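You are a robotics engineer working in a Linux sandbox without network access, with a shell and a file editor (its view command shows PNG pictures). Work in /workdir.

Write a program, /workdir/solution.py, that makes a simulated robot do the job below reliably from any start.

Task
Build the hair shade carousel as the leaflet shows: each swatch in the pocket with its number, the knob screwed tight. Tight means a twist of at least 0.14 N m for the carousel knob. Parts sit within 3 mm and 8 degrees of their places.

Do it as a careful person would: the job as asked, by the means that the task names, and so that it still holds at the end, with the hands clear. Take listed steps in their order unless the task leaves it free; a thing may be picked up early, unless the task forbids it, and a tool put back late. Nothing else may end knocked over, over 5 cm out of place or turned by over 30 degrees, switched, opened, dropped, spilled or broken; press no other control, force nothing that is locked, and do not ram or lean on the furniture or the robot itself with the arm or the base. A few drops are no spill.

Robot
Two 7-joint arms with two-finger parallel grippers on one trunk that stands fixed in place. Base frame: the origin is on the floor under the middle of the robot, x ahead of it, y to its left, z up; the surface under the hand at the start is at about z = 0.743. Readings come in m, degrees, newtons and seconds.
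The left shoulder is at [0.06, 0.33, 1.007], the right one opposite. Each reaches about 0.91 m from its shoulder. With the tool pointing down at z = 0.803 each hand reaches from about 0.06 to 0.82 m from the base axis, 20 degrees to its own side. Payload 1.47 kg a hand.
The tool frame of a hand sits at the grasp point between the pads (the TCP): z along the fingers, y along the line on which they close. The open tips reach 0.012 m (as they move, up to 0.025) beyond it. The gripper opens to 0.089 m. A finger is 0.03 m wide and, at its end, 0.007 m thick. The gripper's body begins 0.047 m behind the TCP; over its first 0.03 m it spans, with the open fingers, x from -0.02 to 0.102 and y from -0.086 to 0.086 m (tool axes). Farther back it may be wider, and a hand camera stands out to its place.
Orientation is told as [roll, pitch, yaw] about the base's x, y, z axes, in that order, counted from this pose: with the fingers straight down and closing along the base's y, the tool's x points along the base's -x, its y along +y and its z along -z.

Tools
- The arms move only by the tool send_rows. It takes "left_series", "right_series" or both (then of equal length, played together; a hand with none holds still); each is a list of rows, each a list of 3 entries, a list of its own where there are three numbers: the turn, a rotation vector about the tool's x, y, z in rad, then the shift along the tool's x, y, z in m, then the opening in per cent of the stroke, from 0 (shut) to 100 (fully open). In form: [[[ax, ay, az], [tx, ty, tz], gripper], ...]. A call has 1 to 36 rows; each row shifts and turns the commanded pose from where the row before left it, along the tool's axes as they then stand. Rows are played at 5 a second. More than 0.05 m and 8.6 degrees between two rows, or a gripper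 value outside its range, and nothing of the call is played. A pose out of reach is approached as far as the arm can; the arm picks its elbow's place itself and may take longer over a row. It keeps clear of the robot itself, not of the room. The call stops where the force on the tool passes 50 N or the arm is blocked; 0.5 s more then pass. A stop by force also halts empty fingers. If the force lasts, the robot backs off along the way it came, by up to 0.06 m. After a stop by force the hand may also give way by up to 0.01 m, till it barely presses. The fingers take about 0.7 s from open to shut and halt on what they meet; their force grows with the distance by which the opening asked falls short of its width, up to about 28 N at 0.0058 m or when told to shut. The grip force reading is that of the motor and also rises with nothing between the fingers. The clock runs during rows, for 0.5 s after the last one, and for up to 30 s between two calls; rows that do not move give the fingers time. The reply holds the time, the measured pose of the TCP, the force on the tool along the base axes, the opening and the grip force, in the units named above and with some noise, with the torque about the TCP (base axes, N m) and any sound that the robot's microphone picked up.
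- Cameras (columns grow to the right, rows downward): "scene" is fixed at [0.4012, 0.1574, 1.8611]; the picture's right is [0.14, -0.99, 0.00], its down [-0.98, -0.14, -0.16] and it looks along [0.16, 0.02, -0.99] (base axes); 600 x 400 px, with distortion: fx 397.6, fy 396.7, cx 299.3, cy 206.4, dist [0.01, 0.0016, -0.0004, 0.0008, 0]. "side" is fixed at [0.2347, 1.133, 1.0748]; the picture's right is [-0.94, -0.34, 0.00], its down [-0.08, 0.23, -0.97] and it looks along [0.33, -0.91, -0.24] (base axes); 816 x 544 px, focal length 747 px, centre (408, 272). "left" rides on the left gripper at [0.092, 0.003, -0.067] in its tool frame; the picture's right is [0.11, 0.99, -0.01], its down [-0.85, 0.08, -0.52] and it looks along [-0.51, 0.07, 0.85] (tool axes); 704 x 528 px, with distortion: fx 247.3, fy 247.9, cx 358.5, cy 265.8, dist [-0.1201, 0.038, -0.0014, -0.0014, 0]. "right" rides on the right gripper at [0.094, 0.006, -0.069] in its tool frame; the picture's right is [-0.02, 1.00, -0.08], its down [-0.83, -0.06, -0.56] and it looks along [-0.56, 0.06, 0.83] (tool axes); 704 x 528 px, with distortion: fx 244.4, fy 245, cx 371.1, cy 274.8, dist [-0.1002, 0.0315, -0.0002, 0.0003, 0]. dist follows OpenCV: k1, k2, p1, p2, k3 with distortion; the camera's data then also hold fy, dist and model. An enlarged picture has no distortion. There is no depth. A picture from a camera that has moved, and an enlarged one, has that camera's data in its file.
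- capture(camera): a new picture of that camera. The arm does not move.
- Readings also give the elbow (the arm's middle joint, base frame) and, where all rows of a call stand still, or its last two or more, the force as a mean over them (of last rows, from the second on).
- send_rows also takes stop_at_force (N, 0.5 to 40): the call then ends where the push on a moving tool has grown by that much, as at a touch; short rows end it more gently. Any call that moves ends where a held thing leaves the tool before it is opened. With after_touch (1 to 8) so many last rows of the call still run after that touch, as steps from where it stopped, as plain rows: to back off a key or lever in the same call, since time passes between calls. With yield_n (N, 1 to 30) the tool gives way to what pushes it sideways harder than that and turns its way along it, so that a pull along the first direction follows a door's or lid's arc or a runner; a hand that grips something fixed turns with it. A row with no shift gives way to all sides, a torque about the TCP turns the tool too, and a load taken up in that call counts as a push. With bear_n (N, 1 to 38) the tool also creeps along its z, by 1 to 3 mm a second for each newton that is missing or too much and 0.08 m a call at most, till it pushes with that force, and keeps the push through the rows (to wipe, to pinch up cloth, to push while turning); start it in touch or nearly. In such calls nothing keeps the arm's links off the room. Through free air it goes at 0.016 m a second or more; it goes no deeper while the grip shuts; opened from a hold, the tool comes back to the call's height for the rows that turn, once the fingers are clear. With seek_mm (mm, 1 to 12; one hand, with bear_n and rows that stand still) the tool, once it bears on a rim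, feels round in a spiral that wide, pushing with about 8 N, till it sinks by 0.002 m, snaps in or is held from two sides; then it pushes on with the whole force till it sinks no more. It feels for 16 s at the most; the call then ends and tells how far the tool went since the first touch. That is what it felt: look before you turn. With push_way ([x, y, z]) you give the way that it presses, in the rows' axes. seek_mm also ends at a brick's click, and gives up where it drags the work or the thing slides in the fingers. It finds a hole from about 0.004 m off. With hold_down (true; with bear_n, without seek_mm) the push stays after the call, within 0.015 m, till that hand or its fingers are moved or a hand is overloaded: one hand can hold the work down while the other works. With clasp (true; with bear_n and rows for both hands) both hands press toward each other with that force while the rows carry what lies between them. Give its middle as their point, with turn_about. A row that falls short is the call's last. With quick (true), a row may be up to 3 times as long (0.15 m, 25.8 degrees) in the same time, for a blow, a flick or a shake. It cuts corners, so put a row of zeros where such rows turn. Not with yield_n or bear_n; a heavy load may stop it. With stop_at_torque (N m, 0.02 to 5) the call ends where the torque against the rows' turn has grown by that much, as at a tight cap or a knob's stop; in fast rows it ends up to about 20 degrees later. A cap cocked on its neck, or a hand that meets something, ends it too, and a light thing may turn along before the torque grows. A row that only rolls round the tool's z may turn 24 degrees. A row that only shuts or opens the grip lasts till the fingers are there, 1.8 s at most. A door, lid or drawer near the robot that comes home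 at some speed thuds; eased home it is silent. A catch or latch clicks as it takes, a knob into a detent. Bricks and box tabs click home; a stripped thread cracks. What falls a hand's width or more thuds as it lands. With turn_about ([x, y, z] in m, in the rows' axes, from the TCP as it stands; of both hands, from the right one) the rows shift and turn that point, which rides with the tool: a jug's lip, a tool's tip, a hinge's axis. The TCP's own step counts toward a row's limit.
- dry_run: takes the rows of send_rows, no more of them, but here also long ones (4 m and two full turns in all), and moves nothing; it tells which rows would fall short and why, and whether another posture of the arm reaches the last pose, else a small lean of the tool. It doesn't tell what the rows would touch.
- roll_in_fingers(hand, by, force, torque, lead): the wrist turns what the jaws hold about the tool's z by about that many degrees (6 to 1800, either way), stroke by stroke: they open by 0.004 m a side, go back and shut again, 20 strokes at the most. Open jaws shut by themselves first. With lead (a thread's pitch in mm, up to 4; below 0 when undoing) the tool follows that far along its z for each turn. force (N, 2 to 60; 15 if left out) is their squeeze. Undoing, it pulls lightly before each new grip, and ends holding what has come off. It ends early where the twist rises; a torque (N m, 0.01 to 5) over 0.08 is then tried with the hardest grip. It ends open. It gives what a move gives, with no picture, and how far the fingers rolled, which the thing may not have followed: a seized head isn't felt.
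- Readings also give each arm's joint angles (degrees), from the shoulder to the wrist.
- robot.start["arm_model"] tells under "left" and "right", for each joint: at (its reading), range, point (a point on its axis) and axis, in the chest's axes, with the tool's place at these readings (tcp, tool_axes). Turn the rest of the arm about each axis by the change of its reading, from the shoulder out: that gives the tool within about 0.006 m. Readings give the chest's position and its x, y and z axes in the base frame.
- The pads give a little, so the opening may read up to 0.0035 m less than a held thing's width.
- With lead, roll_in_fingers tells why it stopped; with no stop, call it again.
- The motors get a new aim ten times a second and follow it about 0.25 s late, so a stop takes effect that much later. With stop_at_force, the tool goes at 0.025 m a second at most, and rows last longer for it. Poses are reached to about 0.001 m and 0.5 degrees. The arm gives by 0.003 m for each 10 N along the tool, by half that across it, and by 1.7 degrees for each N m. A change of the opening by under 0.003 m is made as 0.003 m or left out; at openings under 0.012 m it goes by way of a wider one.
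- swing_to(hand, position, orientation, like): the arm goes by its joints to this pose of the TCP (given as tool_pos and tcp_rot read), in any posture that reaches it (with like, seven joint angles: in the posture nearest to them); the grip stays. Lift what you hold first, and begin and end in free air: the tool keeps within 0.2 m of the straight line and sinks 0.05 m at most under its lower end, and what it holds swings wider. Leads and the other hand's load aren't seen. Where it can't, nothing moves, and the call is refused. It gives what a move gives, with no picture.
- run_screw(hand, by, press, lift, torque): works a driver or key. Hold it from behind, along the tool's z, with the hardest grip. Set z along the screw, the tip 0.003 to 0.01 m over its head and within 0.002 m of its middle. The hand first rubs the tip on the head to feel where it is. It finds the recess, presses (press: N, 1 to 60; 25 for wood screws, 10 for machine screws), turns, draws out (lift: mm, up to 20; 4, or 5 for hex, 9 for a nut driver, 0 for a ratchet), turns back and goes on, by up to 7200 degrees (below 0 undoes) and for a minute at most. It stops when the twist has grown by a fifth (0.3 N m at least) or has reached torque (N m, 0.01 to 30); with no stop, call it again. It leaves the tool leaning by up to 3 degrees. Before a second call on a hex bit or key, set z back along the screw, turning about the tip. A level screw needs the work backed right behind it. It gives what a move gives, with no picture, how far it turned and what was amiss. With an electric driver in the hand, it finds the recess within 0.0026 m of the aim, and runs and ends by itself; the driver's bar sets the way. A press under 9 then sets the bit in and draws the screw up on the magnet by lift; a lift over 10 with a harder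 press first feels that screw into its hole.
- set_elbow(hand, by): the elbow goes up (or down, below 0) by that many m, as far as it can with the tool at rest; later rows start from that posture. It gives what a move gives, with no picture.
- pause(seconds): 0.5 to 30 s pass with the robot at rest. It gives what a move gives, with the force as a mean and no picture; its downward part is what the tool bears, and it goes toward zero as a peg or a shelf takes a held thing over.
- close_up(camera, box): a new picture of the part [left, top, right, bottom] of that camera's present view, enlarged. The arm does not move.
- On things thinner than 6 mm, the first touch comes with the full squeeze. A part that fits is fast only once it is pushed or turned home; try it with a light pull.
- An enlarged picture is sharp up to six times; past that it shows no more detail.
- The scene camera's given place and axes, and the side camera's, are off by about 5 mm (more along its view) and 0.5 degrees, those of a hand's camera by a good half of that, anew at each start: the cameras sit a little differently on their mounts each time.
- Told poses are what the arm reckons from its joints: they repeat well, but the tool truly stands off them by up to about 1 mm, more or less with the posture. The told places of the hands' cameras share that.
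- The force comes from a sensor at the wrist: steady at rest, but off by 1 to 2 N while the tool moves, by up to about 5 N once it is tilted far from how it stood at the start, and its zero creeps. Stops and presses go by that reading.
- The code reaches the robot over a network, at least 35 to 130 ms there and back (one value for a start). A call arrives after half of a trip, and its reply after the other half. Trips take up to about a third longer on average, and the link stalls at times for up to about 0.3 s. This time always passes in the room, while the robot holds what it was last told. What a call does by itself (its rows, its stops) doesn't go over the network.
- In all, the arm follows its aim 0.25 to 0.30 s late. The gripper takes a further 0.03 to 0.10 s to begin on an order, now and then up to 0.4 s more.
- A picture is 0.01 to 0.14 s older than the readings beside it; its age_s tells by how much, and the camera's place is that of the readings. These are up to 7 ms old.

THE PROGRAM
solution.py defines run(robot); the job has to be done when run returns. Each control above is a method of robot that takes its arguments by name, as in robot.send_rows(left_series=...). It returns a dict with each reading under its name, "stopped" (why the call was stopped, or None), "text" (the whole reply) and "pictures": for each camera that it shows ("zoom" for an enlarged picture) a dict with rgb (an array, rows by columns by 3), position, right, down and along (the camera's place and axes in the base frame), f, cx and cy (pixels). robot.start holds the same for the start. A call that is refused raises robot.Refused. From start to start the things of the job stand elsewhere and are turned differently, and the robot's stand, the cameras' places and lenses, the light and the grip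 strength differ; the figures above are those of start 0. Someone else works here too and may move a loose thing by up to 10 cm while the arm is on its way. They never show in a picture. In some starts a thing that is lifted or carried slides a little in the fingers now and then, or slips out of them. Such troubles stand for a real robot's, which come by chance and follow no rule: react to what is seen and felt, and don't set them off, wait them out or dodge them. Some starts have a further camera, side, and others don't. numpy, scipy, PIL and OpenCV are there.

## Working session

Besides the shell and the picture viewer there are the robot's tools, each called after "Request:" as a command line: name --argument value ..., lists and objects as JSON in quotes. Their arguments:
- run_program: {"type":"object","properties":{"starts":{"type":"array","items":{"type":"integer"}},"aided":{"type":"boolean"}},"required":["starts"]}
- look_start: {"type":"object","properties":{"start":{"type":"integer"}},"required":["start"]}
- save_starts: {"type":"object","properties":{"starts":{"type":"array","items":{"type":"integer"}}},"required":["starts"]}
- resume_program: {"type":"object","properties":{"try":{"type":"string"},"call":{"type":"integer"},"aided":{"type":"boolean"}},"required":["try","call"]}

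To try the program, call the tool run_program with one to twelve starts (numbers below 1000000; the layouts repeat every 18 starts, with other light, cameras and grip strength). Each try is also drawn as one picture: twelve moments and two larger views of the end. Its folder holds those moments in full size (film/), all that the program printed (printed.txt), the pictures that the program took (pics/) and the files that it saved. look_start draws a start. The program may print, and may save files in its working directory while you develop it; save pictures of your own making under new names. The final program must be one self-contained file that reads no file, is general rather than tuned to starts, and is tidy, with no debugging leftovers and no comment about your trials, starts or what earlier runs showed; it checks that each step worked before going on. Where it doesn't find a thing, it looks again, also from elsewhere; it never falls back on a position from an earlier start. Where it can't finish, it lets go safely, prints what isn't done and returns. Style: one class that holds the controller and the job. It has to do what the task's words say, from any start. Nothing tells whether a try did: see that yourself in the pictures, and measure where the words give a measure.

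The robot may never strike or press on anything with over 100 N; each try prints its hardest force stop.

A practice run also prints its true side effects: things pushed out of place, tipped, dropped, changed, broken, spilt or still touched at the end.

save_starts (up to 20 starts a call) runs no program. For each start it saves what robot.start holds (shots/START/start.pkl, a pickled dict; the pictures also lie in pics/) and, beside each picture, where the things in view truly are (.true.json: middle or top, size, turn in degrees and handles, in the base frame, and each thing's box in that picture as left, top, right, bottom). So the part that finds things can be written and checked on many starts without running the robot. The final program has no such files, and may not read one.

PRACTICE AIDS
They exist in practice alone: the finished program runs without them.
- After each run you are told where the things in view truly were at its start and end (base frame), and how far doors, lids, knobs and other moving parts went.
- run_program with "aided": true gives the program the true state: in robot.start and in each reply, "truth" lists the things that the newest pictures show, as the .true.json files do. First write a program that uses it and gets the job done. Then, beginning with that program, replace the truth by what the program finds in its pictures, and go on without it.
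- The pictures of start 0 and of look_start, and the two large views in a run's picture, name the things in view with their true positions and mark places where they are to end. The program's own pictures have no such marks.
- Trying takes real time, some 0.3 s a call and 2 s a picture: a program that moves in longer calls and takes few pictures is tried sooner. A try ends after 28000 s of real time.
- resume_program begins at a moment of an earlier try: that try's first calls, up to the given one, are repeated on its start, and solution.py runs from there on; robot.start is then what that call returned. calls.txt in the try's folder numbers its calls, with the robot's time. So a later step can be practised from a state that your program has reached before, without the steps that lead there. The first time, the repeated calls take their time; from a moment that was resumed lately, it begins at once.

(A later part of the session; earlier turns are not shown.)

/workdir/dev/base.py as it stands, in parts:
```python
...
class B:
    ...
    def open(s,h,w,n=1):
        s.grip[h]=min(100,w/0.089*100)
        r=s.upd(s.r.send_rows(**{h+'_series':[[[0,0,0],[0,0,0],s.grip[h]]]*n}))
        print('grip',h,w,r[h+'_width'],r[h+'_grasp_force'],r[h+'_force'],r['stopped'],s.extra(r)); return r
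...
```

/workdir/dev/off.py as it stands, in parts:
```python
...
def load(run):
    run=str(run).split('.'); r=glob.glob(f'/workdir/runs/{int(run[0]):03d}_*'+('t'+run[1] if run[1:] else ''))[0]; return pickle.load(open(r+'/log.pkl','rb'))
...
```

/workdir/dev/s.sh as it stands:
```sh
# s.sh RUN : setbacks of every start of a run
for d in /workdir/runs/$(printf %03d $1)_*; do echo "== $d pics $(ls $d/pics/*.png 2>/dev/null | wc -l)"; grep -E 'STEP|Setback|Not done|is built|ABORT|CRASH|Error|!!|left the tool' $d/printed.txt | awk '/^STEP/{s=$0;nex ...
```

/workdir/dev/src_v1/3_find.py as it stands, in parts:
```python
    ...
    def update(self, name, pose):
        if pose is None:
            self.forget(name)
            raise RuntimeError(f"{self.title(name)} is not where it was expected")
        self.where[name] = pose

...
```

View /workdir/v/a.png

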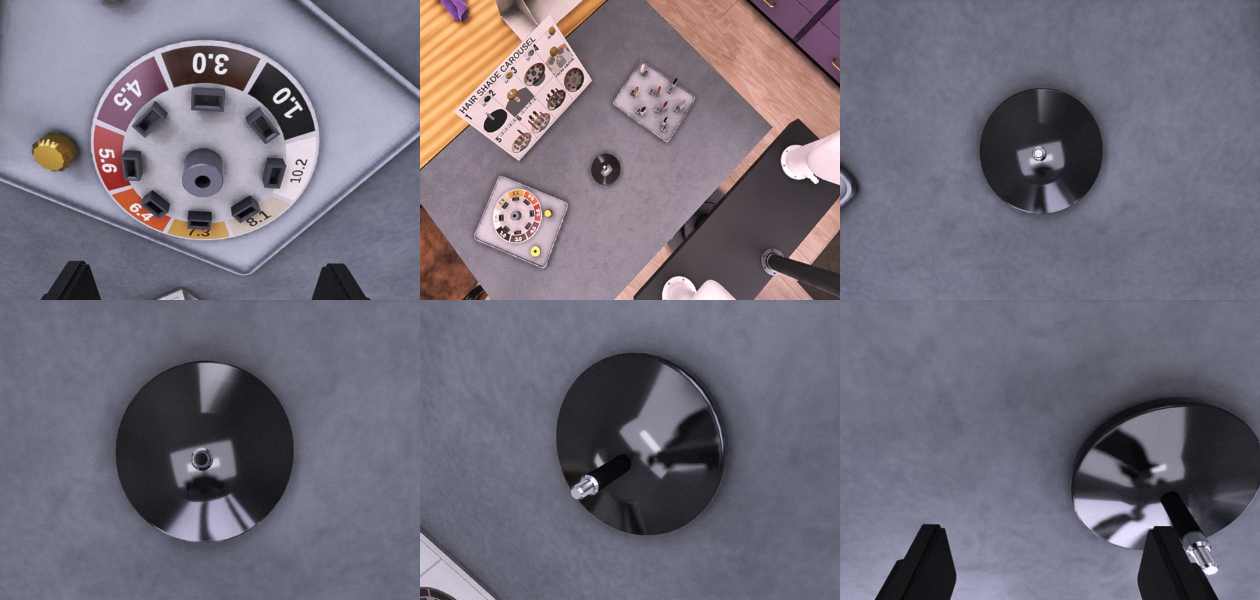

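Request:
run_program --starts '[25,26,28,30,113]' --aided true

```text
start 25: the program ran to its end; ended at 735 s after 291 calls; force stops 0; side effects: none; picture: runs/035_start25/film.png
truly, at the start (base frame, m): carousel foot middle [0.667, 0.147, 0.782], turned -52.0 degrees; bearing ring middle [0.52, 0.503, 0.749], turned -152.0 degrees; shade wheel middle [0.672, 0.48, 0.761], turned 142.0 degrees; black hair swatch middle [0.658, -0.061, 0.787], turned -99.0 degrees; brown hair swatch middle [0.574, -0.166, 0.787], turned -77.0 degrees; purple hair swatch middle [0.78, -0.121, 0.787], turned 101.0 degrees; red hair swatch middle [0.567, -0.023, 0.787], turned 100.0 degrees; orange hair swatch middle [0.793, -0.177, 0.787], turned 75.0 degrees; gold hair swatch middle [0.74, -0.053, 0.787], turned -86.0 degrees; beige hair swatch middle [0.662, -0.17, 0.787], turned -79.0 degrees; cream hair swatch middle [0.731, -0.168, 0.787], turned 98.0 degrees; carousel knob middle [0.569, 0.38, 0.755], turned 72.0 degrees; swatch tray middle [0.69, -0.116, 0.749], turned -93.0 degrees
truly, at the end (base frame, m): carousel foot middle [0.402, 0.126, 0.782], turned -28.0 degrees; bearing ring middle [0.402, 0.126, 0.77], turned 137.0 degrees; shade wheel middle [0.402, 0.126, 0.793], turned 108.0 degrees; black hair swatch middle [0.658, -0.061, 0.787], turned -99.0 degrees; brown hair swatch middle [0.574, -0.166, 0.787], turned -77.0 degrees; purple hair swatch middle [0.78, -0.121, 0.787], turned 101.0 degrees; red hair swatch middle [0.567, -0.023, 0.787], turned 100.0 degrees; orange hair swatch middle [0.793, -0.177, 0.787], turned 75.0 degrees; gold hair swatch middle [0.74, -0.053, 0.787], turned -86.0 degrees; beige hair swatch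 middle [0.662, -0.17, 0.787], turned -79.0 degrees; cream hair swatch middle [0.731, -0.168, 0.787], turned 98.0 degrees; carousel knob middle [0.402, 0.126, 0.833], turned 167.0 degrees

start 26: the program ran to its end; ended at 569 s after 238 calls; force stops 0; side effects: none; picture: runs/035_start26/film.png
truly, at the start (base frame, m): carousel foot middle [0.661, 0.29, 0.785], turned 96.0 degrees; bearing ring middle [0.533, 0.625, 0.755], turned 61.0 degrees; shade wheel middle [0.671, 0.689, 0.767], turned -119.0 degrees; black hair swatch middle [0.591, 0.029, 0.79], turned 55.0 degrees; brown hair swatch middle [0.556, 0.094, 0.79], turned 62.0 degrees; purple hair swatch middle [0.552, -0.046, 0.79], turned -115.0 degrees; red hair swatch middle [0.68, 0.019, 0.79], turned -105.0 degrees; orange hair swatch middle [0.71, -0.008, 0.79], turned -131.0 degrees; gold hair swatch middle [0.686, -0.136, 0.79], turned 75.0 degrees; beige hair swatch middle [0.501, 0.008, 0.79], turned 47.0 degrees; cream hair swatch middle [0.629, -0.037, 0.79], turned -109.0 degrees; carousel knob middle [0.585, 0.536, 0.761], turned -66.0 degrees
truly, at the end (base frame, m): carousel foot middle [0.379, 0.152, 0.785], turned 99.0 degrees; bearing ring middle [0.378, 0.152, 0.774], turned 4.0 degrees; shade wheel middle [0.379, 0.152, 0.795], turned -165.0 degrees; black hair swatch middle [0.591, 0.029, 0.79], turned 55.0 degrees; brown hair swatch middle [0.556, 0.094, 0.79], turned 62.0 degrees; purple hair swatch middle [0.552, -0.046, 0.79], turned -115.0 degrees; red hair swatch middle [0.68, 0.019, 0.79], turned -105.0 degrees; orange hair swatch middle [0.71, -0.008, 0.79], turned -131.0 degrees; gold hair swatch middle [0.686, -0.136, 0.79], turned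 75.0 degrees; beige hair swatch middle [0.501, 0.008, 0.79], turned 47.0 degrees; cream hair swatch middle [0.629, -0.037, 0.79], turned -109.0 degrees; carousel knob middle [0.379, 0.152, 0.83], turned -111.0 degrees
truly, parts that move: pink aftercare box lid turns from 90 (shut) to 0 (open) degrees: 0 at the start, 0 to 0 on the way, 0 at the end; pink aftercare box left side turns from 90 (shut) to 0 (open) degrees: -0 at the start, -0 to -0 on the way, -0 at the end; pink aftercare box left back ear turns from 90 (shut) to 0 (open) degrees: 0 at the start, 0 to 0 on the way, 0 at the end; pink aftercare box left front ear turns from 90 (shut) to 0 (open) degrees: -0 at the start, -0 to -0 on the way, -0 at the end; pink aftercare box lid flap turns from 90 (shut) to 0 (open) degrees: 0 at the start, 0 to 0 on the way, 0 at the end; pink aftercare box left lid wing turns from 90 (shut) to 0 (open) degrees: 0 at the start, 0 to 0 on the way, 0 at the end

start 28: the program ran to its end; ended at 1709 s after 613 calls; force stops 0; side effects: none; picture: runs/035_start28/film.png
truly, at the start (base frame, m): carousel foot middle [0.61, 0.131, 0.782], turned 33.0 degrees; bearing ring middle [0.627, 0.594, 0.754], turned 68.0 degrees; shade wheel middle [0.732, 0.532, 0.765], turned 39.0 degrees; black hair swatch middle [0.59, -0.076, 0.787], turned -113.0 degrees; brown hair swatch middle [0.693, -0.142, 0.787], turned -90.0 degrees; purple hair swatch middle [0.513, -0.052, 0.787], turned 90.0 degrees; red hair swatch middle [0.583, -0.173, 0.787], turned -110.0 degrees; orange hair swatch middle [0.539, -0.138, 0.787], turned 76.0 degrees; gold hair swatch middle [0.621, -0.17, 0.787], turned 86.0 degrees; beige hair swatch middle [0.666,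 -0.092, 0.787], turned 85.0 degrees; cream hair swatch middle [0.71, -0.22, 0.787], turned -88.0 degrees; carousel knob middle [0.551, 0.496, 0.759], turned 29.0 degrees; swatch tray middle [0.621, -0.132, 0.753], turned -97.0 degrees
truly, at the end (base frame, m): carousel foot middle [0.355, -0.116, 0.782], turned 141.0 degrees; bearing ring middle [0.355, -0.116, 0.771], turned 109.0 degrees; shade wheel middle [0.355, -0.116, 0.792], turned 74.0 degrees; black hair swatch middle [0.59, -0.076, 0.787], turned -113.0 degrees; brown hair swatch middle [0.693, -0.142, 0.787], turned -90.0 degrees; purple hair swatch middle [0.513, -0.052, 0.787], turned 90.0 degrees; red hair swatch middle [0.583, -0.173, 0.787], turned -110.0 degrees; orange hair swatch middle [0.539, -0.138, 0.787], turned 76.0 degrees; gold hair swatch middle [0.621, -0.17, 0.787], turned 86.0 degrees; beige hair swatch middle [0.666, -0.092, 0.787], turned 85.0 degrees; cream hair swatch middle [0.71, -0.22, 0.787], turned -88.0 degrees; carousel knob middle [0.378, -0.141, 0.792], turned 151.0 degrees

start 30: the program ran to its end; ended at 1344 s after 490 calls; force stops 0; side effects: none; picture: runs/035_start30/film.png
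truly, at the start (base frame, m): carousel foot middle [0.662, 0.323, 0.788], turned 44.0 degrees; bearing ring middle [0.554, 0.683, 0.756], turned -3.0 degrees; shade wheel middle [0.69, 0.614, 0.768], turned -43.0 degrees; black hair swatch middle [0.653, -0.112, 0.794], turned 62.0 degrees; brown hair swatch middle [0.666, -0.021, 0.794], turned -115.0 degrees; purple hair swatch middle [0.618, -0.08, 0.794], turned 61.0 degrees; red hair swatch middle [0.542, -0.096, 0.794], turned 72.0 degrees; orange hair swatch middle [0.565, -0.171, 0.794], turned 63.0 degrees; gold hair swatch middle [0.7, -0.194, 0.794], turned -113.0 degrees; beige hair swatch middle [0.741, -0.094, 0.794], turned -105.0 degrees; cream hair swatch middle [0.548, 0.033, 0.794], turned -110.0 degrees; carousel knob middle [0.539, 0.618, 0.762], turned -82.0 degrees; swatch tray middle [0.638, -0.094, 0.755], turned -105.0 degrees
truly, at the end (base frame, m): carousel foot middle [0.394, 0.132, 0.788], turned 46.0 degrees; bearing ring middle [0.395, 0.132, 0.776], turned -70.0 degrees; shade wheel middle [0.394, 0.132, 0.8], turned -103.0 degrees; black hair swatch middle [0.653, -0.112, 0.794], turned 62.0 degrees; brown hair swatch middle [0.666, -0.021, 0.794], turned -115.0 degrees; purple hair swatch middle [0.618, -0.08, 0.794], turned 61.0 degrees; red hair swatch middle [0.542, -0.096, 0.794], turned 72.0 degrees; orange hair swatch middle [0.565, -0.171, 0.794], turned 63.0 degrees; gold hair swatch middle [0.7, -0.194, 0.794], turned -113.0 degrees; beige hair swatch middle [0.741, -0.094, 0.794], turned -105.0 degrees; cream hair swatch middle [0.548, 0.033, 0.794], turned -110.0 degrees; carousel knob middle [0.394, 0.132, 0.838], turned 109.0 degrees

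start 113: the program ran to its end; ended at 2238 s after 642 calls; force stops 0; side effects: none; picture: runs/035_start113/film.png
truly, at the start (base frame, m): carousel foot middle [0.667, 0.086, 0.784], turned 55.0 degrees; bearing ring middle [0.641, 0.41, 0.752], turned 17.0 degrees; shade wheel middle [0.792, 0.418, 0.764], turned -147.0 degrees; black hair swatch middle [0.603, -0.248, 0.789], turned -97.0 degrees; brown hair swatch middle [0.577, -0.156, 0.789], turned 107.0 degrees; purple hair swatch middle [0.722, -0.243, 0.789], turned 88.0 degrees; red hair swatch middle [0.776, -0.317, 0.789], turned -87.0 degrees; orange hair swatch middle [0.773, -0.204, 0.789], turned -97.0 degrees; gold hair swatch middle [0.655, -0.29, 0.789], turned -93.0 degrees; beige hair swatch middle [0.706, -0.159, 0.789], turned -82.0 degrees; cream hair swatch middle [0.674, -0.18, 0.789], turned -81.0 degrees; carousel knob middle [0.677, 0.329, 0.758], turned -43.0 degrees; swatch tray middle [0.693, -0.216, 0.752], turned -92.0 degrees
truly, at the end (base frame, m): carousel foot middle [0.465, 0.135, 0.784], turned 87.0 degrees; bearing ring middle [0.465, 0.135, 0.772], turned -40.0 degrees; shade wheel middle [0.465, 0.136, 0.794], turned 168.0 degrees; black hair swatch middle [0.603, -0.248, 0.789], turned -97.0 degrees; brown hair swatch middle [0.577, -0.156, 0.789], turned 107.0 degrees; purple hair swatch middle [0.722, -0.243, 0.789], turned 88.0 degrees; red hair swatch middle [0.776, -0.317, 0.789], turned -87.0 degrees; orange hair swatch middle [0.773, -0.204, 0.789], turned -97.0 degrees; gold hair swatch middle [0.655, -0.29, 0.789], turned -93.0 degrees; beige hair swatch middle [0.706, -0.159, 0.789], turned -82.0 degrees; cream hair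 swatch middle [0.674, -0.18, 0.789], turned -81.0 degrees; carousel knob middle [0.502, 0.12, 0.799], turned -12.0 degrees; carousel tray middle [0.754, 0.41, 0.749], turned -78.0 degrees
```

```bash
cd /workdir && sh dev/s.sh 35; for s in 28 113; do echo == $s; sed -n '/STEP install knob/,$p' runs/035_start$s/printed.txt | grep -v '^$' | grep -v 'lower\|wheel' | sed -E 's/ +/ /g' | cut -c1-120 | head -32; done
```

```text
== /workdir/runs/035_start113 pics 185
STEP size_up wheel call 0 t 0.0 cpu 1
  !! 2 right hand out of reach, approached as far as the arm can row 7 (row 7: the arm would meet the robot's body; short by 0.005
  !! 3 right hand out of reach, approached as far as the arm can row 2 (row 2: the arm would meet the robot's body; short by 0.02 
STEP set_out foot call 20 t 68.2 cpu 27
Setback: the foot has shifted in the fingers
STEP install ring call 79 t 198.6 cpu 31
  !! 99 heard thud
Setback: the ring slipped out of the fingers
STEP install wheel call 136 t 318.1 cpu 37
  !! 152 heard thud
Setback: the wheel slipped out of the fingers
STEP install knob call 184 t 439.4 cpu 52
Setback: the knob slipped out of the fingers
      2 Setback: the knob is not where it was expected
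Setback: the knob has not gone home
      2 Setback: no hand gets at the knob
ABORT picture limit
== /workdir/runs/035_start25 pics 73
STEP set_out foot call 19 t 69.9 cpu 26
Setback: the foot has shifted in the fingers
STEP install ring call 77 t 199.2 cpu 31
  !! 100 heard thud
Setback: the ring slipped out of the fingers
STEP install wheel call 138 t 352.0 cpu 39
  !! 151 heard thud
Setback: the wheel slipped out of the fingers
STEP install knob call 183 t 459.4 cpu 52
  !! 204 heard thud
Setback: the knob slipped out of the fingers
  !! 224 left hand out of reach, approached as far as the arm can row 25 (row 25: joint 1 at its end (1 is at the shoulder); short
is built
== /workdir/runs/035_start26 pics 63
STEP set_out foot call 17 t 65.3 cpu 27
Setback: the foot has shifted in the fingers
STEP install ring call 76 t 194.8 cpu 31
  !! 96 heard thud
Setback: the ring slipped out of the fingers
STEP install wheel call 133 t 316.3 cpu 37
  !! 149 heard thud
Setback: the wheel slipped out of the fingers
STEP install knob call 180 t 437.0 cpu 51
  !! 201 heard thud
Setback: the knob slipped out of the fingers
is built
== /workdir/runs/035_start28 pics 166
STEP set_out foot call 17 t 67.6 cpu 26
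Setback: the foot has shifted in the fingers
STEP install ring call 76 t 193.9 cpu 32
  !! 96 heard thud
Setback: the ring slipped out of the fingers
STEP install wheel call 133 t 316.6 cpu 37
  !! 146 heard thud
Setback: the wheel slipped out of the fingers
STEP install knob call 181 t 434.2 cpu 53
  !! 202 heard thud
Setback: the knob slipped out of the fingers
      3 Setback: the knob does not find its way in
  !! 415 heard thud
Setback: the wheel is not where it was expected
Setback: the fingers met something on the way to the knob
Setback: the wheel is not where it was expected
Setback: the right hand met something on its way down
Setback: the left hand met something on its way down
Setback: the fingers met something on the way to the knob
Not done
== /workdir/runs/035_start30 pics 98
STEP set_out foot call 17 t 66.8 cpu 27
Setback: the foot has shifted in the fingers
STEP install ring call 76 t 191.9 cpu 31
  !! 96 heard thud
Setback: the ring slipped out of the fingers
STEP install wheel call 132 t 312.7 cpu 38
  !! 148 heard thud
Setback: the wheel slipped out of the fingers
STEP install knob call 180 t 447.3 cpu 53
Setback: the knob slipped out of the fingers
Setback: the knob does not find its way in
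is built
== 28
STEP install knob call 181 t 434.2 cpu 53
 fit knob v[46, 47] best0 q0.99 [551.5 496.2 748.4] tilt 0.0 ERR [ 0.5 0.2 -0.3] ttilt 0
 fit knob v[46, 47] best1 q1.00 [551.3 496.2 748.4] tilt 0.6 ERR [ 0.4 0.2 -0.3] ttilt 0
 plan knob left spin 0 lean 0 [ 0. 0. 28.5]
 fit knob v[48] look_again q1.00 [551.1 496.1 749.9] tilt 0.0 ERR [0.1 0.1 1.1] ttilt 0
 FORCED DROP knob [473. 295.6 884.4]
 !! 202 heard thud
Setback: the knob slipped out of the fingers
 fit knob v[51, 52] best0 q1.00 [472.7 296.5 744.4] tilt 0.0 ERR [ 0.7 -0.5 -0.3] ttilt 0
 fit knob v[51, 52] best1 q1.00 [472.5 296.4 744.5] tilt 0.6 ERR [ 0.6 -0.5 -0.3] ttilt 0
 plan knob left spin 0 lean 0 [ 0. 0. 28.5]
 fit knob v[53] look_again q1.00 [472.2 296.7 745.7] tilt 0.0 ERR [ 0.2 -0.3 0.9] ttilt 0
 fit knob v[54] sight_load q0.89 [404.3 119.9 853.3] tilt 0.3 ERR [ 1.2 -1.1 1.5] ttilt 0
 stop 230 stopped in row 3 (left hand): it sank and bears again, or is held from two sides; the comm
 fit knob v[56] sight_load q0.94 [402. 120.7 851.9] tilt 0.8 ERR [ 0.1 -0.4 2.2] ttilt 1
 fit knob v[58] sight_load q0.96 [390.5 119.5 854.8] tilt 0.4 ERR [ 1.4 -1.5 3. ] ttilt 1
 stop 243 stopped in row 3 (left hand): it sank and bears again, or is held from two sides; the comm
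 stop 244 stopped in row 3 (left hand): it sank and bears again, or is held from two sides; the comm
 fit knob v[60] sight_load q0.89 [391.7 120.6 855.8] tilt 1.2 ERR [ 0.9 -0.5 2. ] ttilt 1
 fit knob v[62] sight_load q0.88 [381.2 122.7 855. ] tilt 0.3 ERR [ 1.2 -0.2 2.2] ttilt 0
 stop 257 stopped in row 3 (left hand): it sank and bears again, or is held from two sides; the comm
 stop 258 stopped in row 3 (left hand): it sank and bears again, or is held from two sides; the comm
Setback: the knob does not find its way in
 fit knob v[66, 67] best0 q0.99 [ 357.5 -120.7 744.2] tilt 0.0 ERR [ 0.5 -0.7 -0.6] ttilt 0
 fit knob v[66, 67] best1 q1.00 [ 357.5 -120.7 744.2] tilt 0.2 ERR [ 0.5 -0.7 -0.6] ttilt 0
 plan knob left spin 0 lean 0 [ 0. 0. 28.5]
 fit knob v[68] look_again q0.99 [ 357. -120.1 745.2] tilt 0.0 ERR [-0. -0.1 0.5] ttilt 0
 fit knob v[69] sight_load q0.91 [379.1 122. 855.4] tilt 0.6 ERR [ 1.2 -1.1 2.6] ttilt 0
 SLID knob [ 1.7 0. -1.9] [ 0. -0.5 0. ]
 stop 292 stopped in row 3 (left hand): it sank and bears again, or is held from two sides; the comm
 stop 294 stopped in row 3 (left hand): it sank and bears again, or is held from two sides; the comm
 fit knob v[71] sight_load q0.90 [376.8 124.1 855.1] tilt 2.3 ERR [ 1.2 -0. 2.3] ttilt 2
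== 113
STEP install knob call 184 t 439.4 cpu 52
 fit knob v[46, 47] best0 q1.00 [676.7 328.9 746.9] tilt 0.0 ERR [-0.3 -0.1 -0.1] ttilt 0
 fit knob v[46, 47] best1 q1.00 [676.6 328.9 746.9] tilt 0.3 ERR [-0.4 -0.1 -0. ] ttilt 0
 plan knob left spin 0 lean 0 [ 0. 0. 28.6]
 fit knob v[48] look_again q0.99 [676.8 328.6 746.7] tilt 0.0 ERR [-0.2 -0.4 -0.3] ttilt 0
 FORCED DROP knob [542. 206. 878.6]
Setback: the knob slipped out of the fingers
 fit knob v[51, 52] best0 q0.77 [587.2 237.4 743.8] tilt 0.0 ERR [ 45.2 31.4 -106.2] ttilt 0
 fit knob v[51, 52] best1 q0.97 [587.3 237.2 764.6] tilt 178.8 ERR [ 45.4 31.3 -107.4] ttilt 0
 plan knob left spin -127 lean 50 [ 8.6 2.4 -8. ]
 fit knob v[54, 55] best0 q0.73 [ 409.6 -123.7 747. ] tilt 0.0 ERR [-0.4 1.3 -0.9] ttilt 90
 fit knob v[54, 55] best1 q0.75 [ 407.2 -122.7 766.8] tilt 161.6 ERR [ 0.3 0.6 -2.7] ttilt 90
 plan knob left spin 0 lean 0 [ 0. 0. 28.6]
 fit knob v[56] look_again q0.90 [ 409. -123.1 745.9] tilt 0.0 ERR [-1. 1.9 -2. ] ttilt 90
 fit knob v[57] sight_load q0.86 [468.2 133. 854.7] tilt 0.7 ERR [ 1.3 -0.1 1.7] ttilt 90
 SLID knob [ 3.8 -0.2 -3.5] [ 0.1 -0.7 0.9]
 stop 258 stopped in row 3 (left hand): it sank and bears again, or is held from two sides; the comm
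 fit knob v[59] sight_load q0.91 [464.7 134. 854.2] tilt 0.2 ERR [ 1.7 -1. 2.2] ttilt 91
 fit knob v[61] sight_load q0.84 [465.1 137.9 851.3] tilt 0.2 ERR [ 1.1 -0.1 2.4] ttilt 90
 stop 278 stopped in row 3 (left hand): it sank and bears again, or is held from two sides; the comm
 fit knob v[64, 65] best0 q0.24 [445.5 141.4 863.9] tilt 0.0 ERR [ -0.5 -21.6 75.9] ttilt 90
 fit knob v[64, 65] best1 q0.43 [450.2 144.9 849. ] tilt 89.7 ERR [ 8. -7.7 50.1] ttilt 90
Setback: the knob is not where it was expected
 fit knob v[68, 69] best0 q0.00 [451. 170.2 703.7] tilt 0.0 ERR [ 5. 7.2 -84.2] ttilt 90
 fit knob v[68, 69] best1 q0.79 [445.1 162.5 787.3] tilt 4.5 ERR [-0.4 0.2 -0.7] ttilt 90
 plan knob right spin 60 lean 14 [-2.6 -3.3 32.8]
 fit knob v[70] look_again q0.74 [449.6 164.7 787. ] tilt 4.5 ERR [ 4.1 2.4 -1. ] ttilt 90
 plan knob left spin -45 lean 27 [ 3.6 5.4 34.6]
 fit knob v[71] look_again q0.71 [445.4 163.7 786.8] tilt 4.5 ERR [-0.1 1.4 -1.1] ttilt 90
 fit knob v[72] sight_load q0.79 [462.8 137.9 844.4] tilt 5.5 ERR [-3.2 3.2 -7.6] ttilt 91
 SLID knob [-5.7 -0.1 4. ] [ -0. -1.3 -13.4]
 fit knob v[74] sight_load q0.76 [465.3 134.8 849.4] tilt 3.6 ERR [-4.1 -1.6 -8.5] ttilt 96
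```

```bash
cd /workdir && for s in 28; do echo == $s; sed -n '/STEP install knob/,$p' runs/035_start$s/printed.txt | grep -v '^$' | sed -E 's/ +/ /g' | cut -c1-120 | sed -n 17,62p; done; echo; for d in runs/01[89]_* runs/02[0-6]_* runs/035_*; do u=$(grep -m1 ' cal ' $d/printed.txt | awk '{print $3}'); echo "$d $u: $(sed -n '/STEP \(screw_on\|install\) knob/,/STEP calib/p' $d/printed.txt | awk '/knob.*sight_load/{f=2; match($0,/ERR \[[^]]*\]/); printf "%s ", substr($0,RSTART+4,RLENGTH-4)} /lower/{if(f==1)printf "-> %s | ",$4; f--} /stop.*sank/{printf "S "}' | sed -E 's/ +/ /g' | cut -c1-150)"; done | grep -- '->'
```

```text
== 28
 lower 220 left 0.0 F [-0.2, -0.2, -0.1] w 0.0408
 fit knob v[54] sight_load q0.89 [404.3 119.9 853.3] tilt 0.3 ERR [ 1.2 -1.1 1.5] ttilt 0
 fit wheel v[55] sight_carousel q0.85 [404.3 120.4 776.6] tilt 0.2 ERR [ 0.3 -0.6 0.4] ttilt 0
 lower 227 left 0.0 F [-0.3, 0.1, -0.3] w 0.0288
 lower 229 left 9.7 F [-0.1, -0.2, 0.6] w 0.0288
 stop 230 stopped in row 3 (left hand): it sank and bears again, or is held from two sides; the comm
 fit knob v[56] sight_load q0.94 [402. 120.7 851.9] tilt 0.8 ERR [ 0.1 -0.4 2.2] ttilt 1
 fit wheel v[57] sight_carousel q0.82 [390. 119.7 776.9] tilt 0.2 ERR [-0. -0.3 0.7] ttilt 0
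 fit knob v[58] sight_load q0.96 [390.5 119.5 854.8] tilt 0.4 ERR [ 1.4 -1.5 3. ] ttilt 1
 fit wheel v[59] sight_carousel q0.85 [390.1 119.5 776.8] tilt 0.2 ERR [ 0. -0.5 0.6] ttilt 0
 lower 240 left 0.0 F [-0.2, -0.2, -0.4] w 0.0284
 lower 242 left 10.4 F [-0.3, -0.2, -0.4] w 0.0284
 stop 243 stopped in row 3 (left hand): it sank and bears again, or is held from two sides; the comm
 stop 244 stopped in row 3 (left hand): it sank and bears again, or is held from two sides; the comm
 fit knob v[60] sight_load q0.89 [391.7 120.6 855.8] tilt 1.2 ERR [ 0.9 -0.5 2. ] ttilt 1
 fit wheel v[61] sight_carousel q0.83 [380.8 123.2 776.6] tilt 0.2 ERR [ 0.8 -0.7 0.4] ttilt 0
 fit knob v[62] sight_load q0.88 [381.2 122.7 855. ] tilt 0.3 ERR [ 1.2 -0.2 2.2] ttilt 0
 fit wheel v[63] sight_carousel q0.86 [380.7 123.1 776.7] tilt 0.2 ERR [ 0.7 -0.8 0.5] ttilt 0
 lower 253 left 0.0 F [-0.3, -0.2, -0.4] w 0.0284
 lower 255 left 10.6 F [0.1, -0.5, 0.2] w 0.0284
 stop 257 stopped in row 3 (left hand): it sank and bears again, or is held from two sides; the comm
 stop 258 stopped in row 3 (left hand): it sank and bears again, or is held from two sides; the comm
Setback: the knob does not find its way in
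 lower 261 left 53.1 F [-0.1, -0.6, 0.0] w 0.0284
 fit wheel v[64] find_carousel q0.87 [377.8 123.2 776.5] tilt 0.2 ERR [-0.3 -0.8 0.4] ttilt 0
 fit knob v[66, 67] best0 q0.99 [ 357.5 -120.7 744.2] tilt 0.0 ERR [ 0.5 -0.7 -0.6] ttilt 0
 fit knob v[66, 67] best1 q1.00 [ 357.5 -120.7 744.2] tilt 0.2 ERR [ 0.5 -0.7 -0.6] ttilt 0
 plan knob left spin 0 lean 0 [ 0. 0. 28.5]
 lower 276 left 0.0 F [-0.1, -0.3, -0.1] w 0.07
 fit knob v[68] look_again q0.99 [ 357. -120.1 745.2] tilt 0.0 ERR [-0. -0.1 0.5] ttilt 0
 lower 282 left 0.0 F [-0.2, -0.3, -0.1] w 0.0408
 fit knob v[69] sight_load q0.91 [379.1 122. 855.4] tilt 0.6 ERR [ 1.2 -1.1 2.6] ttilt 0
 SLID knob [ 1.7 0. -1.9] [ 0. -0.5 0. ]
 fit wheel v[70] sight_carousel q0.85 [378.1 123.9 776.7] tilt 0.2 ERR [ 0. -0.1 0.5] ttilt 0
 lower 289 left 0.0 F [-0.3, -0.3, -0.4] w 0.0296
 lower 291 left 10.8 F [-0.1, 0.0, 0.1] w 0.0296
 stop 292 stopped in row 3 (left hand): it sank and bears again, or is held from two sides; the comm
 stop 294 stopped in row 3 (left hand): it sank and bears again, or is held from two sides; the comm
 fit knob v[71] sight_load q0.90 [376.8 124.1 855.1] tilt 2.3 ERR [ 1.2 -0. 2.3] ttilt 2
 fit wheel v[72] sight_carousel q0.86 [364.2 131.4 776.8] tilt 0.2 ERR [ 0.2 -0.6 0.6] ttilt 0
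 fit knob v[73] sight_load q0.93 [364.2 131.1 856.6] tilt 0.3 ERR [ 1.2 -1. 2.8] ttilt 1
 fit wheel v[74] sight_carousel q0.84 [364.1 131.2 776.9] tilt 0.2 ERR [ 0.1 -0.8 0.7] ttilt 0
 lower 302 left 0.0 F [0.0, -0.3, -0.5] w 0.0292
 lower 304 left 10.7 F [0.0, -0.5, 0.2] w 0.0292
 stop 306 stopped in row 3 (left hand): it sank and bears again, or is held from two sides; the comm
 stop 307 stopped in row 3 (left hand): it sank and bears again, or is held from two sides; the comm

runs/018_start1 0.9326: [ 0.3 -0.1 1.2] -> 7.5 | 
runs/018_start4 1.0143: [1. 0.1 2.4] -> 8.5 | 
runs/019_start10 0.9272: [ 0.1 -0.2 -0.2] -> 9.9 | S 
runs/019_start11 0.9782: [ 0.5 -0.1 1.4] -> 9.9 | S S S [0.4 0.4 0.9] -> 9.1 | 
runs/019_start12 1.0556: [ 0.8 -0.1 0.4] -> 8.9 | 
runs/019_start13 1.0647: [-0.3 1.1 0.6] -> 8.8 | 
runs/019_start14 1.0244: [0.4 0.1 0.8] -> 8.2 | 
runs/019_start15 0.9801: [ 1. -0.9 1.9] -> 9.7 | S S 
runs/019_start16 0.9968: [ 0.4 -0.6 0.8] -> 12.1 | S 
runs/019_start17 1.0597: [-0.4 -0.1 -0.9] -> 8.9 | 
runs/019_start7 1.0573: [0.5 0.9 0.9] -> 12.8 | S [0.3 0.7 0. ] -> 13.3 | S S S [-0.2 1. 0.4] -> 10.5 | S S S 
runs/019_start8 0.965: [ 0.9 -1.2 0.9] -> 11.4 | S 
runs/021_start18 0.934: [ 1. -0.8 -0. ] -> 7.9 | 
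runs/021_start20 0.9892: [ 0.4 -0.3 1. ] -> 9.5 | S S 
runs/021_start21 1.0364: [-0.3 0.7 0.4] -> 7.4 | 
runs/021_start23 1.005: [0.2 0.4 0.7] -> 7.9 | 
runs/022_start18 1.0041: [0.1 0.4 0.6] -> 9.0 | 
runs/022_start20 0.9903: [0.9 0.8 2.5] -> 9.6 | S S 
runs/022_start23 1.0063: [ 0.4 -0.6 1.1] -> 8.3 | 
runs/022_start24 1.0206: [-0.2 0.9 0.5] -> 7.5 | 
runs/026_start29 0.9803: [-0.5 0.4 1.1] -> 11.8 | S 
runs/035_start113 1.0056: [ 1.3 -0.1 1.7] -> 20.1 | S [ 1.7 -1. 2.2] -> 20.1 | [ 1.1 -0.1 2.4] -> 19.8 | S [-3.2 3.2 -7.6] [-4.1 -1.6 -8.5] -> 9.9 | [-0.6 0.3 -3.4] -> 14.4 | S
runs/035_start25 1.0554: [ 0.7 -0.3 -0.3] -> 10.9 | S S S [ 0.8 -0. 0.3] -> 13.9 | S S S [-0.2 0.2 -0.1] [-0.1 0.4 -0. ] -> 10.2 | 
runs/035_start26 0.9695: [ 1.3 -1. 1.5] -> 9.1 | 
runs/035_start28 0.9303: [ 1.2 -1.1 1.5] -> 9.7 | S [ 0.1 -0.4 2.2] [ 1.4 -1.5 3. ] -> 10.4 | S S [ 0.9 -0.5 2. ] [ 1.2 -0.2 2.2] -> 10.6 | S S [ 1.2 -1.1 2.6] -> 10.8 | S S [
runs/035_start30 1.0574: [1.3 0.3 1.6] -> 19.0 | [0.8 0. 1.1] -> 19.4 | [1.2 0.4 1.8] -> 19.1 | [0.9 0.2 0.7] -> 8.9 | 
```

```bash
cd /workdir && grep -h -B1 SLID runs/01[5-9]_*/printed.txt runs/02[0-5]_*/printed.txt | grep -v '^--' | paste - - | sed -E 's/ +/ /g; s/fit //; s/v\[[0-9]+\] sight_load//; s/\[[^]]*\] tilt/tilt/' | cut -c1-130 | head -50; python3 - <<'E'
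import pickle
for d,ns in (('035_start28',range(226,246)),):
    C=pickle.load(open(f'/workdir/runs/{d}/calls.pkl','rb'))
    for n,c,a,r in C:
        if n in ns and c=='send_rows': print(n,{k:v for k,v in a.items() if k!='push_way'},r['time'],r['left_tool_pos'],r['left_force'],(r['stopped'] or '')[28:80],[ (k,v) for k,v in r.items() if 'touch' in k or 'went' in k or 'sank' in k or 'seek' in k])
    print(list([r for n,c,a,r in C if n==230][0].items())[-6:])
E
```

```text
 1.0  q0.99 tilt 0.2 ERR [1.5 0.4 1. ] ttilt 0	 SLID 1.0 [-0.1 0.1 -7.1] [-0.1 0. -0. ]
 6.4  q1.00 tilt 0.2 ERR [0.9 0.4 0.5] ttilt 0	 SLID 6.4 [ 1. 0.5 -3.8] [-0.2 0.1 -0.1]
 knob  q0.86 tilt 0.4 ERR [ 0.1 -0.2 -0.2] ttilt 1	 SLID knob [ 0.1 -2.8 -0.2] [-0. -0. -0.2]
 ring  q0.85 tilt 5.2 ERR [ 0. -0.2 -0.6] ttilt 12	 SLID ring [ 0.4 -0.1 2.6] [ 0. -5.1 2.1]
 6.4  q0.97 tilt 0.3 ERR [ 1.3 -0.1 0.7] ttilt 0	 SLID 6.4 [ 0.1 0.1 -4.9] [ 0.1 -0.1 -0.3]
 5.6  q0.99 tilt 1.5 ERR [-0.9 -0.4 1. ] ttilt 1	 SLID 5.6 [-0.1 0.6 -3.6] [ 1.4 1. -0.2]
 5.6  q0.99 tilt 0.4 ERR [0.1 0.4 1.1] ttilt 0	 SLID 5.6 [-0.4 -0.1 -4.1] [ 0.1 -0.1 0.1]
 6.4  q0.99 tilt 0.5 ERR [ 0.6 -0.2 0.2] ttilt 1	 SLID 6.4 [ 1.4 -0.4 -4. ] [0.1 0.1 0.1]
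 1.0  q0.99 tilt 0.7 ERR [0.3 0.6 1.3] ttilt 1	 SLID 1.0 [-0.2 0.7 -4.5] [0.6 0.1 0. ]
 4.5  q0.99 tilt 0.4 ERR [-0.9 0. 1.2] ttilt 0	 SLID 4.5 [ 0.5 -0.1 -3. ] [ 0.2 0.1 -0. ]
 5.6  q1.00 tilt 0.4 ERR [-0.6 -0.2 0.9] ttilt 0	 SLID 5.6 [ 1.5 -0.2 -7.2] [0.3 0. 0.3]
 1.0  q0.99 tilt 0.3 ERR [-1.4 -0. 0.8] ttilt 0	 SLID 1.0 [-0.3 -0.3 -2.8] [-0.3 0.1 0. ]
 4.5  q0.99 tilt 0.2 ERR [-1.1 1.1 1.5] ttilt 0	 SLID 4.5 [ 0.6 -0.1 -3.1] [-0.1 0.2 0. ]
 foot  q0.89 tilt 0.6 ERR [ 1.8 0.2 -0.5] ttilt 0	 SLID foot [-0. -0.6 2.6] [-0.1 -0.6 -1.1]
 6.4  q0.99 tilt 3.5 ERR [ 0.7 -0.4 1.7] ttilt 3	 SLID 6.4 [-0.5 2.2 13.1] [-3.2 -0.5 0.4]
226 {'left_series': 5} 530.8 [0.4035, 0.1205, 0.8811] [-0.2, 0.0, -0.6]  []
227 {'left_series': 5, 'stop_at_force': 6} 532.4 [0.4035, 0.1209, 0.8589] [-0.3, 0.1, -0.3]  []
228 {'left_series': 4} 533.8 [0.4032, 0.1212, 0.8562] [-0.1, 0.1, -0.2]  []
229 {'left_series': 10, 'stop_at_force': 4} 535.8 [0.4038, 0.1212, 0.846] [-0.1, -0.2, 0.6] : the force on the tool changed by as much as was as []
230 {'left_series': 3, 'bear_n': 5, 'seek_mm': 3} 544.4 [0.4038, 0.1212, 0.846] [0.1, -0.3, -0.5] : it sank and bears again, or is held from two sides [('the left tool went since the first touch', [0.0, 0.0, 0.0])]
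231 {'left_series': 3, 'bear_n': 5, 'seek_mm': 3} 561.6 [0.3973, 0.1221, 0.8459] [-1.3, 1.6, 5.9]  [('the left tool went since the first touch', [-0.0063, 0.0007, -0.0001])]
232 {'left_series': 3, 'bear_n': 5, 'seek_mm': 3} 578.5 [0.3942, 0.1208, 0.8456] [2.1, -0.7, 2.1]  [('the left tool went since the first touch', [-0.0034, -0.0011, -0.0003])]
233 {'left_series': 8} 580.7 [0.4021, 0.1208, 0.8796] [-0.5, -0.4, -0.6]  []
236 {'left_series': 5} 583.0 [0.3895, 0.1208, 0.8815] [-0.2, -0.1, -0.6]  []
239 {'left_series': 5} 585.2 [0.389, 0.1206, 0.8813] [-0.1, -0.1, -0.6]  []
240 {'left_series': 5, 'stop_at_force': 6} 586.8 [0.3896, 0.1203, 0.8576] [-0.2, -0.2, -0.4]  []
241 {'left_series': 4} 588.3 [0.3895, 0.1204, 0.8548] [-0.1, -0.4, -0.6]  []
242 {'left_series': 10, 'stop_at_force': 4} 590.1 [0.3899, 0.1202, 0.8457] [-0.3, -0.2, -0.4] : the force on the tool changed by as much as was as []
243 {'left_series': 3, 'bear_n': 5, 'seek_mm': 3} 601.9 [0.3879, 0.1213, 0.8457] [-1.4, 0.7, -0.3] : it sank and bears again, or is held from two sides [('the left tool went since the first touch', [-0.0019, 0.0012, 0.0])]
244 {'left_series': 3, 'bear_n': 5, 'seek_mm': 3} 618.2 [0.3842, 0.1233, 0.8456] [0.0, -0.7, -0.1] : it sank and bears again, or is held from two sides [('the left tool went since the first touch', [-0.0036, 0.002, -0.0002])]
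245 {'left_series': 3, 'bear_n': 5, 'seek_mm': 3} 635.4 [0.3808, 0.1235, 0.8455] [-4.4, 0.7, -0.1]  [('the left tool went since the first touch', [-0.0036, 0.0001, 0.0])]
[("left joints allow a turn about the tool's z of", [170.0, -180.0]), ('the left tool went since the first touch', [0.0, 0.0, 0.0]), ('chest position', [0.0001, 0.0001, 1.0068]), ('chest axes', [[1.0, 0.0, 0.0], [0.0, 1.0, 0.0], [0.0, 0.0, 1.0]]), ('stopped in row 3 (left hand)', 'it sank and bears again, or is held from two sides; the commanded pose is now the measured one'), ('truth', [{'name': 'carousel foot', 'centre': [0.403, 0.121, 0.782], 'size': [0.115, 0.115, 0.075], 'yaw': 63.0, 'tilt': 0, 'foot_top_z': [0.745, 0.819]}, {'name': 'bearing ring', 'centre': [0.403, 0.121, 0.771], 'size': [0.035, 0.033, 0.009], 'yaw': 30.0, 'tilt': 0, 'foot_top_z': [0.767, 0.776]}, {'name': 'shade wheel', 'centre': [0.404, 0.121, 0.792], 'size': [0.185, 0.185, 0.031], 'yaw': 0.0, 'tilt': 0, 'foot_top_z': [0.776, 0.807]}, {'name': 'black hair swatch', 'centre': [0.59, -0.076, 0.787], 'size': [0.024, 0.009, 0.076], 'yaw': -113.0, 'tilt': 0, 'foot_top_z': [0.749, 0.825]}, {'name': 'brown hair swatch', 'centre': [0.693, -0.142, 0.787], 'size': [0.024, 0.009, 0.076], 'yaw': -90.0, 'tilt': 0, 'foot_top_z': [0.749, 0.825]}, {'name': 'purple hair swatch', 'centre': [0.513, -0.052, 0.787], 'size': [0.024, 0.009, 0.076], 'yaw': 90.0, 'tilt': 0, 'foot_top_z': [0.749, 0.825]}, {'name': 'red hair swatch', 'centre': [0.583, -0.173, 0.787], 'size': [0.024, 0.009, 0.076], 'yaw': -110.0, 'tilt': 0, 'foot_top_z': [0.749, 0.825]}, {'name': 'orange hair swatch', 'centre': [0.539, -0.138, 0.787], 'size': [0.024, 0.009, 0.076], 'yaw': 76.0, 'tilt': 0, 'foot_top_z': [0.749, 0.825]}, {'name': 'gold hair swatch', 'centre': [0.621, -0.17,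 0.787], 'size': [0.024, 0.009, 0.076], 'yaw': 86.0, 'tilt': 0, 'foot_top_z': [0.749, 0.825]}, {'name': 'beige hair swatch', 'centre': [0.666, -0.092, 0.787], 'size': [0.024, 0.009, 0.076], 'yaw': 85.0, 'tilt': 0, 'foot_top_z': [0.749, 0.825]}, {'name': 'cream hair swatch', 'centre': [0.71, -0.22, 0.787], 'size': [0.024, 0.009, 0.076], 'yaw': -88.0, 'tilt': 0, 'foot_top_z': [0.749, 0.825]}, {'name': 'carousel knob', 'centre': [0.403, 0.121, 0.827], 'size': [0.03, 0.03, 0.02], 'yaw': -18.0, 'tilt': 0, 'foot_top_z': [0.817, 0.837]}, {'name': 'swatch tray', 'centre': [0.621, -0.132, 0.753], 'size': [0.213, 0.268, 0.017], 'yaw': -97.0, 'tilt': 0, 'foot_top_z': [0.745, 0.762]}])]
```

```bash
cd /workdir && cat > dev/knob.py <<'E'
import pickle,glob,sys,numpy as np
for d in sorted(sum((glob.glob(f'/workdir/runs/{int(a):03d}_*') for a in sys.argv[1:]),[])):
    try: C=pickle.load(open(d+'/calls.pkl','rb'))
    except Exception: continue
    T={}; out=[]; held=False
    for n,c,a,r in C:
        new={t['name']:t for t in r.get('truth') or []}; T.update(new)
        if 'carousel knob' not in new or 'shade wheel' not in T: continue
        k=T['carousel knob']; w=T['shade wheel']; f=T['carousel foot']
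        off=(np.array(k['centre'][:2])-w['centre'][:2])*1000; dz=(k['foot_top_z'][0]-f['foot_top_z'][1])*1000
        if np.hypot(*off)>8 or dz>5: continue
        if 'stop_at_torque' in a: out.append('T'); break
        tag='S' if 'seek_mm' in a else 'L' if a.get('stop_at_force')==4 else 'c' if c=='close_up' and out and out[-1][0]!='c' else None
        if tag: out.append(f"{tag}{'!' if tag=='S' and r['stopped'] else ''}{dz:.0f}/{np.hypot(*off):.0f}"+(f"t{k['tilt']}" if k['tilt']>2 else ''))
    if out: print(d[14:],w['size'][0],' '.join(out[:14]))
E
python3 dev/knob.py 18 19 21 22 26 35
```

```text
018_start1 0.187 L-5/1 c-4/1 T
018_start4 0.202 L-6/0 c-6/0 T
019_start10 0.185 L-2/1 S!-2/1 S-3/0 c-2/0 T
019_start11 0.195 L-4/0 S!-4/0 S!-4/0 S!-4/0 L-4/0 c-4/0 T
019_start12 0.211 L-5/0 c-5/0 T
019_start13 0.212 L-4/1 c-4/1 T
019_start14 0.205 L-5/0 c-5/0 T
019_start15 0.195 L-4/0 S!-4/0 S!-4/0 S-4/1 c-4/1 T
019_start16 0.198 L-1/0 S!-4/0 c-4/0 T
019_start17 0.212 L-5/1 c-5/1 T
019_start7 0.211 L-1/0 S-4/0 S-1/2 S!-3/1 L-2/1 S!-3/1 S!-3/0 S!-3/0 L-3/1 S!-3/1 S!-4/1 S!-4/0 c-3/0 T
019_start8 0.193 L-1/0 S!-5/0 c-5/0 T
021_start18 0.187 L-5/0 c-5/0 T
021_start20 0.197 L-3/0 S!-3/0 S!-3/0 c-3/0 T
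021_start21 0.207 L-5/1 c-5/1 T
021_start23 0.201 L-5/0 c-5/0 T
022_start18 0.2 L-4/0 c-4/0 T
022_start20 0.197 L-3/0 S!-3/0 S!-3/0 S-3/1 c-3/1 T
022_start23 0.201 L-5/0 c-5/0 T
022_start24 0.204 L-6/0 c-6/0 T
026_start29 0.195 L-1/1 S!-4/1 c-4/1
035_start113 0.201 L-4/2t91 S-4/3t91 S-4/6t91 L-4/2t91 S-4/4t91 S-4/5t91 L-4/2t90 S-4/4t90 L-6/4t97 S-6/2t97 S-6/1t98 S-6/1t98 L-5/2t95 S-6/5t95
035_start25 0.211 L-3/0 S!-3/0 S!-3/1 S!-3/1 L-3/1 S!-3/1 S!-3/1 S!-3/1 L-3/0 c-3/0
035_start26 0.193 L-5/0 c-5/0
035_start28 0.185 L-3/1 S!-2/1 S-3/0 S-2/1 L-2/1 S!-2/1 S!-2/0 S-3/1 L-2/0 S-2/1 S!-3/0 S!-2/1 L-2/1 S!-2/1
035_start30 0.211 L-4/1t91 S-4/4t90 S-4/1t90 S-4/2t90 L-4/0t90 S-4/4t90 S-4/2t90 S-4/3t91 L-4/1t91 S-4/2t90 S-4/4t90 S-4/1t90 L-5/0 c-5/0
```

```bash
cd /workdir/dev && cat sv.py off.py; python3 sv.py 4 400 35.113:46,47,51,52,54,55,56,57
```

```text
from off import *
# sv.py cols width run:ids ...
ims=[]
for a in sys.argv[3:]:
    run,ids=a.split(':'); L,F=load(run)
    for i in map(int,ids.split(',')):
        b,v=at(L,i); im=draw(b,v,[(n,p) for n,vs,g,p,q in F if i in vs]); w=int(sys.argv[2]); im=cv2.resize(im,(w,w*im.shape[0]//im.shape[1]),interpolation=cv2.INTER_AREA)
        cv2.putText(im,f"{run}:{i} {L[i]['by']} c{L[i]['n']}",(3,12),0,.45,(0,255,255),1); ims.append(im)
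cv2.imwrite('/workdir/v/a.png',grid(ims,int(sys.argv[1])))
# offline harness: builds the class without a robot
import sys,pickle,glob,time,numpy as np,cv2
sys.path.insert(0,'/workdir/dev'); from grid import grid
np.set_printoptions(precision=2,suppress=True,linewidth=170)
src=''
for f in sorted(glob.glob('/workdir/src/*.py')):
    src+=open(f).read()
    if f.endswith('0_head.py') and not glob.glob('/workdir/src/1_*'): src+='\nclass CarouselBuilder:\n'
exec(compile(src,'main','exec'))
def blank(k=1):
    b=CarouselBuilder.__new__(CarouselBuilder); b.unit=k/1000; b.mount={}; b.where={}; b.state={}; b.templates=b.number_templates(); b.table=.743; b.load=None; b.fitted=set(); b.tried=[]; b.lens={h:SimpleNamespace(pose=b.frame((.092,.003,-.067))) for h in HANDS}; return b
def V(b,e): b.state=e['st']; return b.view_of(e['cam'],e['pic'])
NM=dict(zip('black brown purple red orange gold beige cream'.split(),SHADES))
def truth(T):
    o={}
    for t in T or []:
        n=t['name'].split(); n=NM.get(n[0]) or n[1]
        if n=='tray': continue
        o[n]=CarouselBuilder.frame([*t['centre'][:2],t['foot_top_z'][0]],(0,0,t['yaw']-90))
    return o
def draw(b,v,items):
    im=v.image[:,:,::-1].clip(0,255).astype(np.uint8).copy()
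    for n,p in items:
        for u in b.project(v,b.apply(p,b.visible_edges(n,p,v)[:,:3])).clip(-999,2000): cv2.circle(im,(int(u[0]*16),int(u[1]*16)),20,(0,255,0),-1,cv2.LINE_AA,4)
    return im
def d(b,p,q): return f"{(p[:3,3]-q[:3,3])*1000} {b.turn_of(p@inv(q))}"
def load(run):
    run=str(run).split('.'); r=glob.glob(f'/workdir/runs/{int(run[0]):03d}_*'+('t'+run[1] if run[1:] else ''))[0]; return pickle.load(open(r+'/log.pkl','rb'))
def at(L,i):
    e=dict(L[i]); b=blank(); b.__dict__.update(pickle.loads(e['me'])); e['pic']=dict(e['pic'],rgb=cv2.imdecode(e['pic']['rgb'],1)); v=V(b,e); v.id=i; return b,v
```

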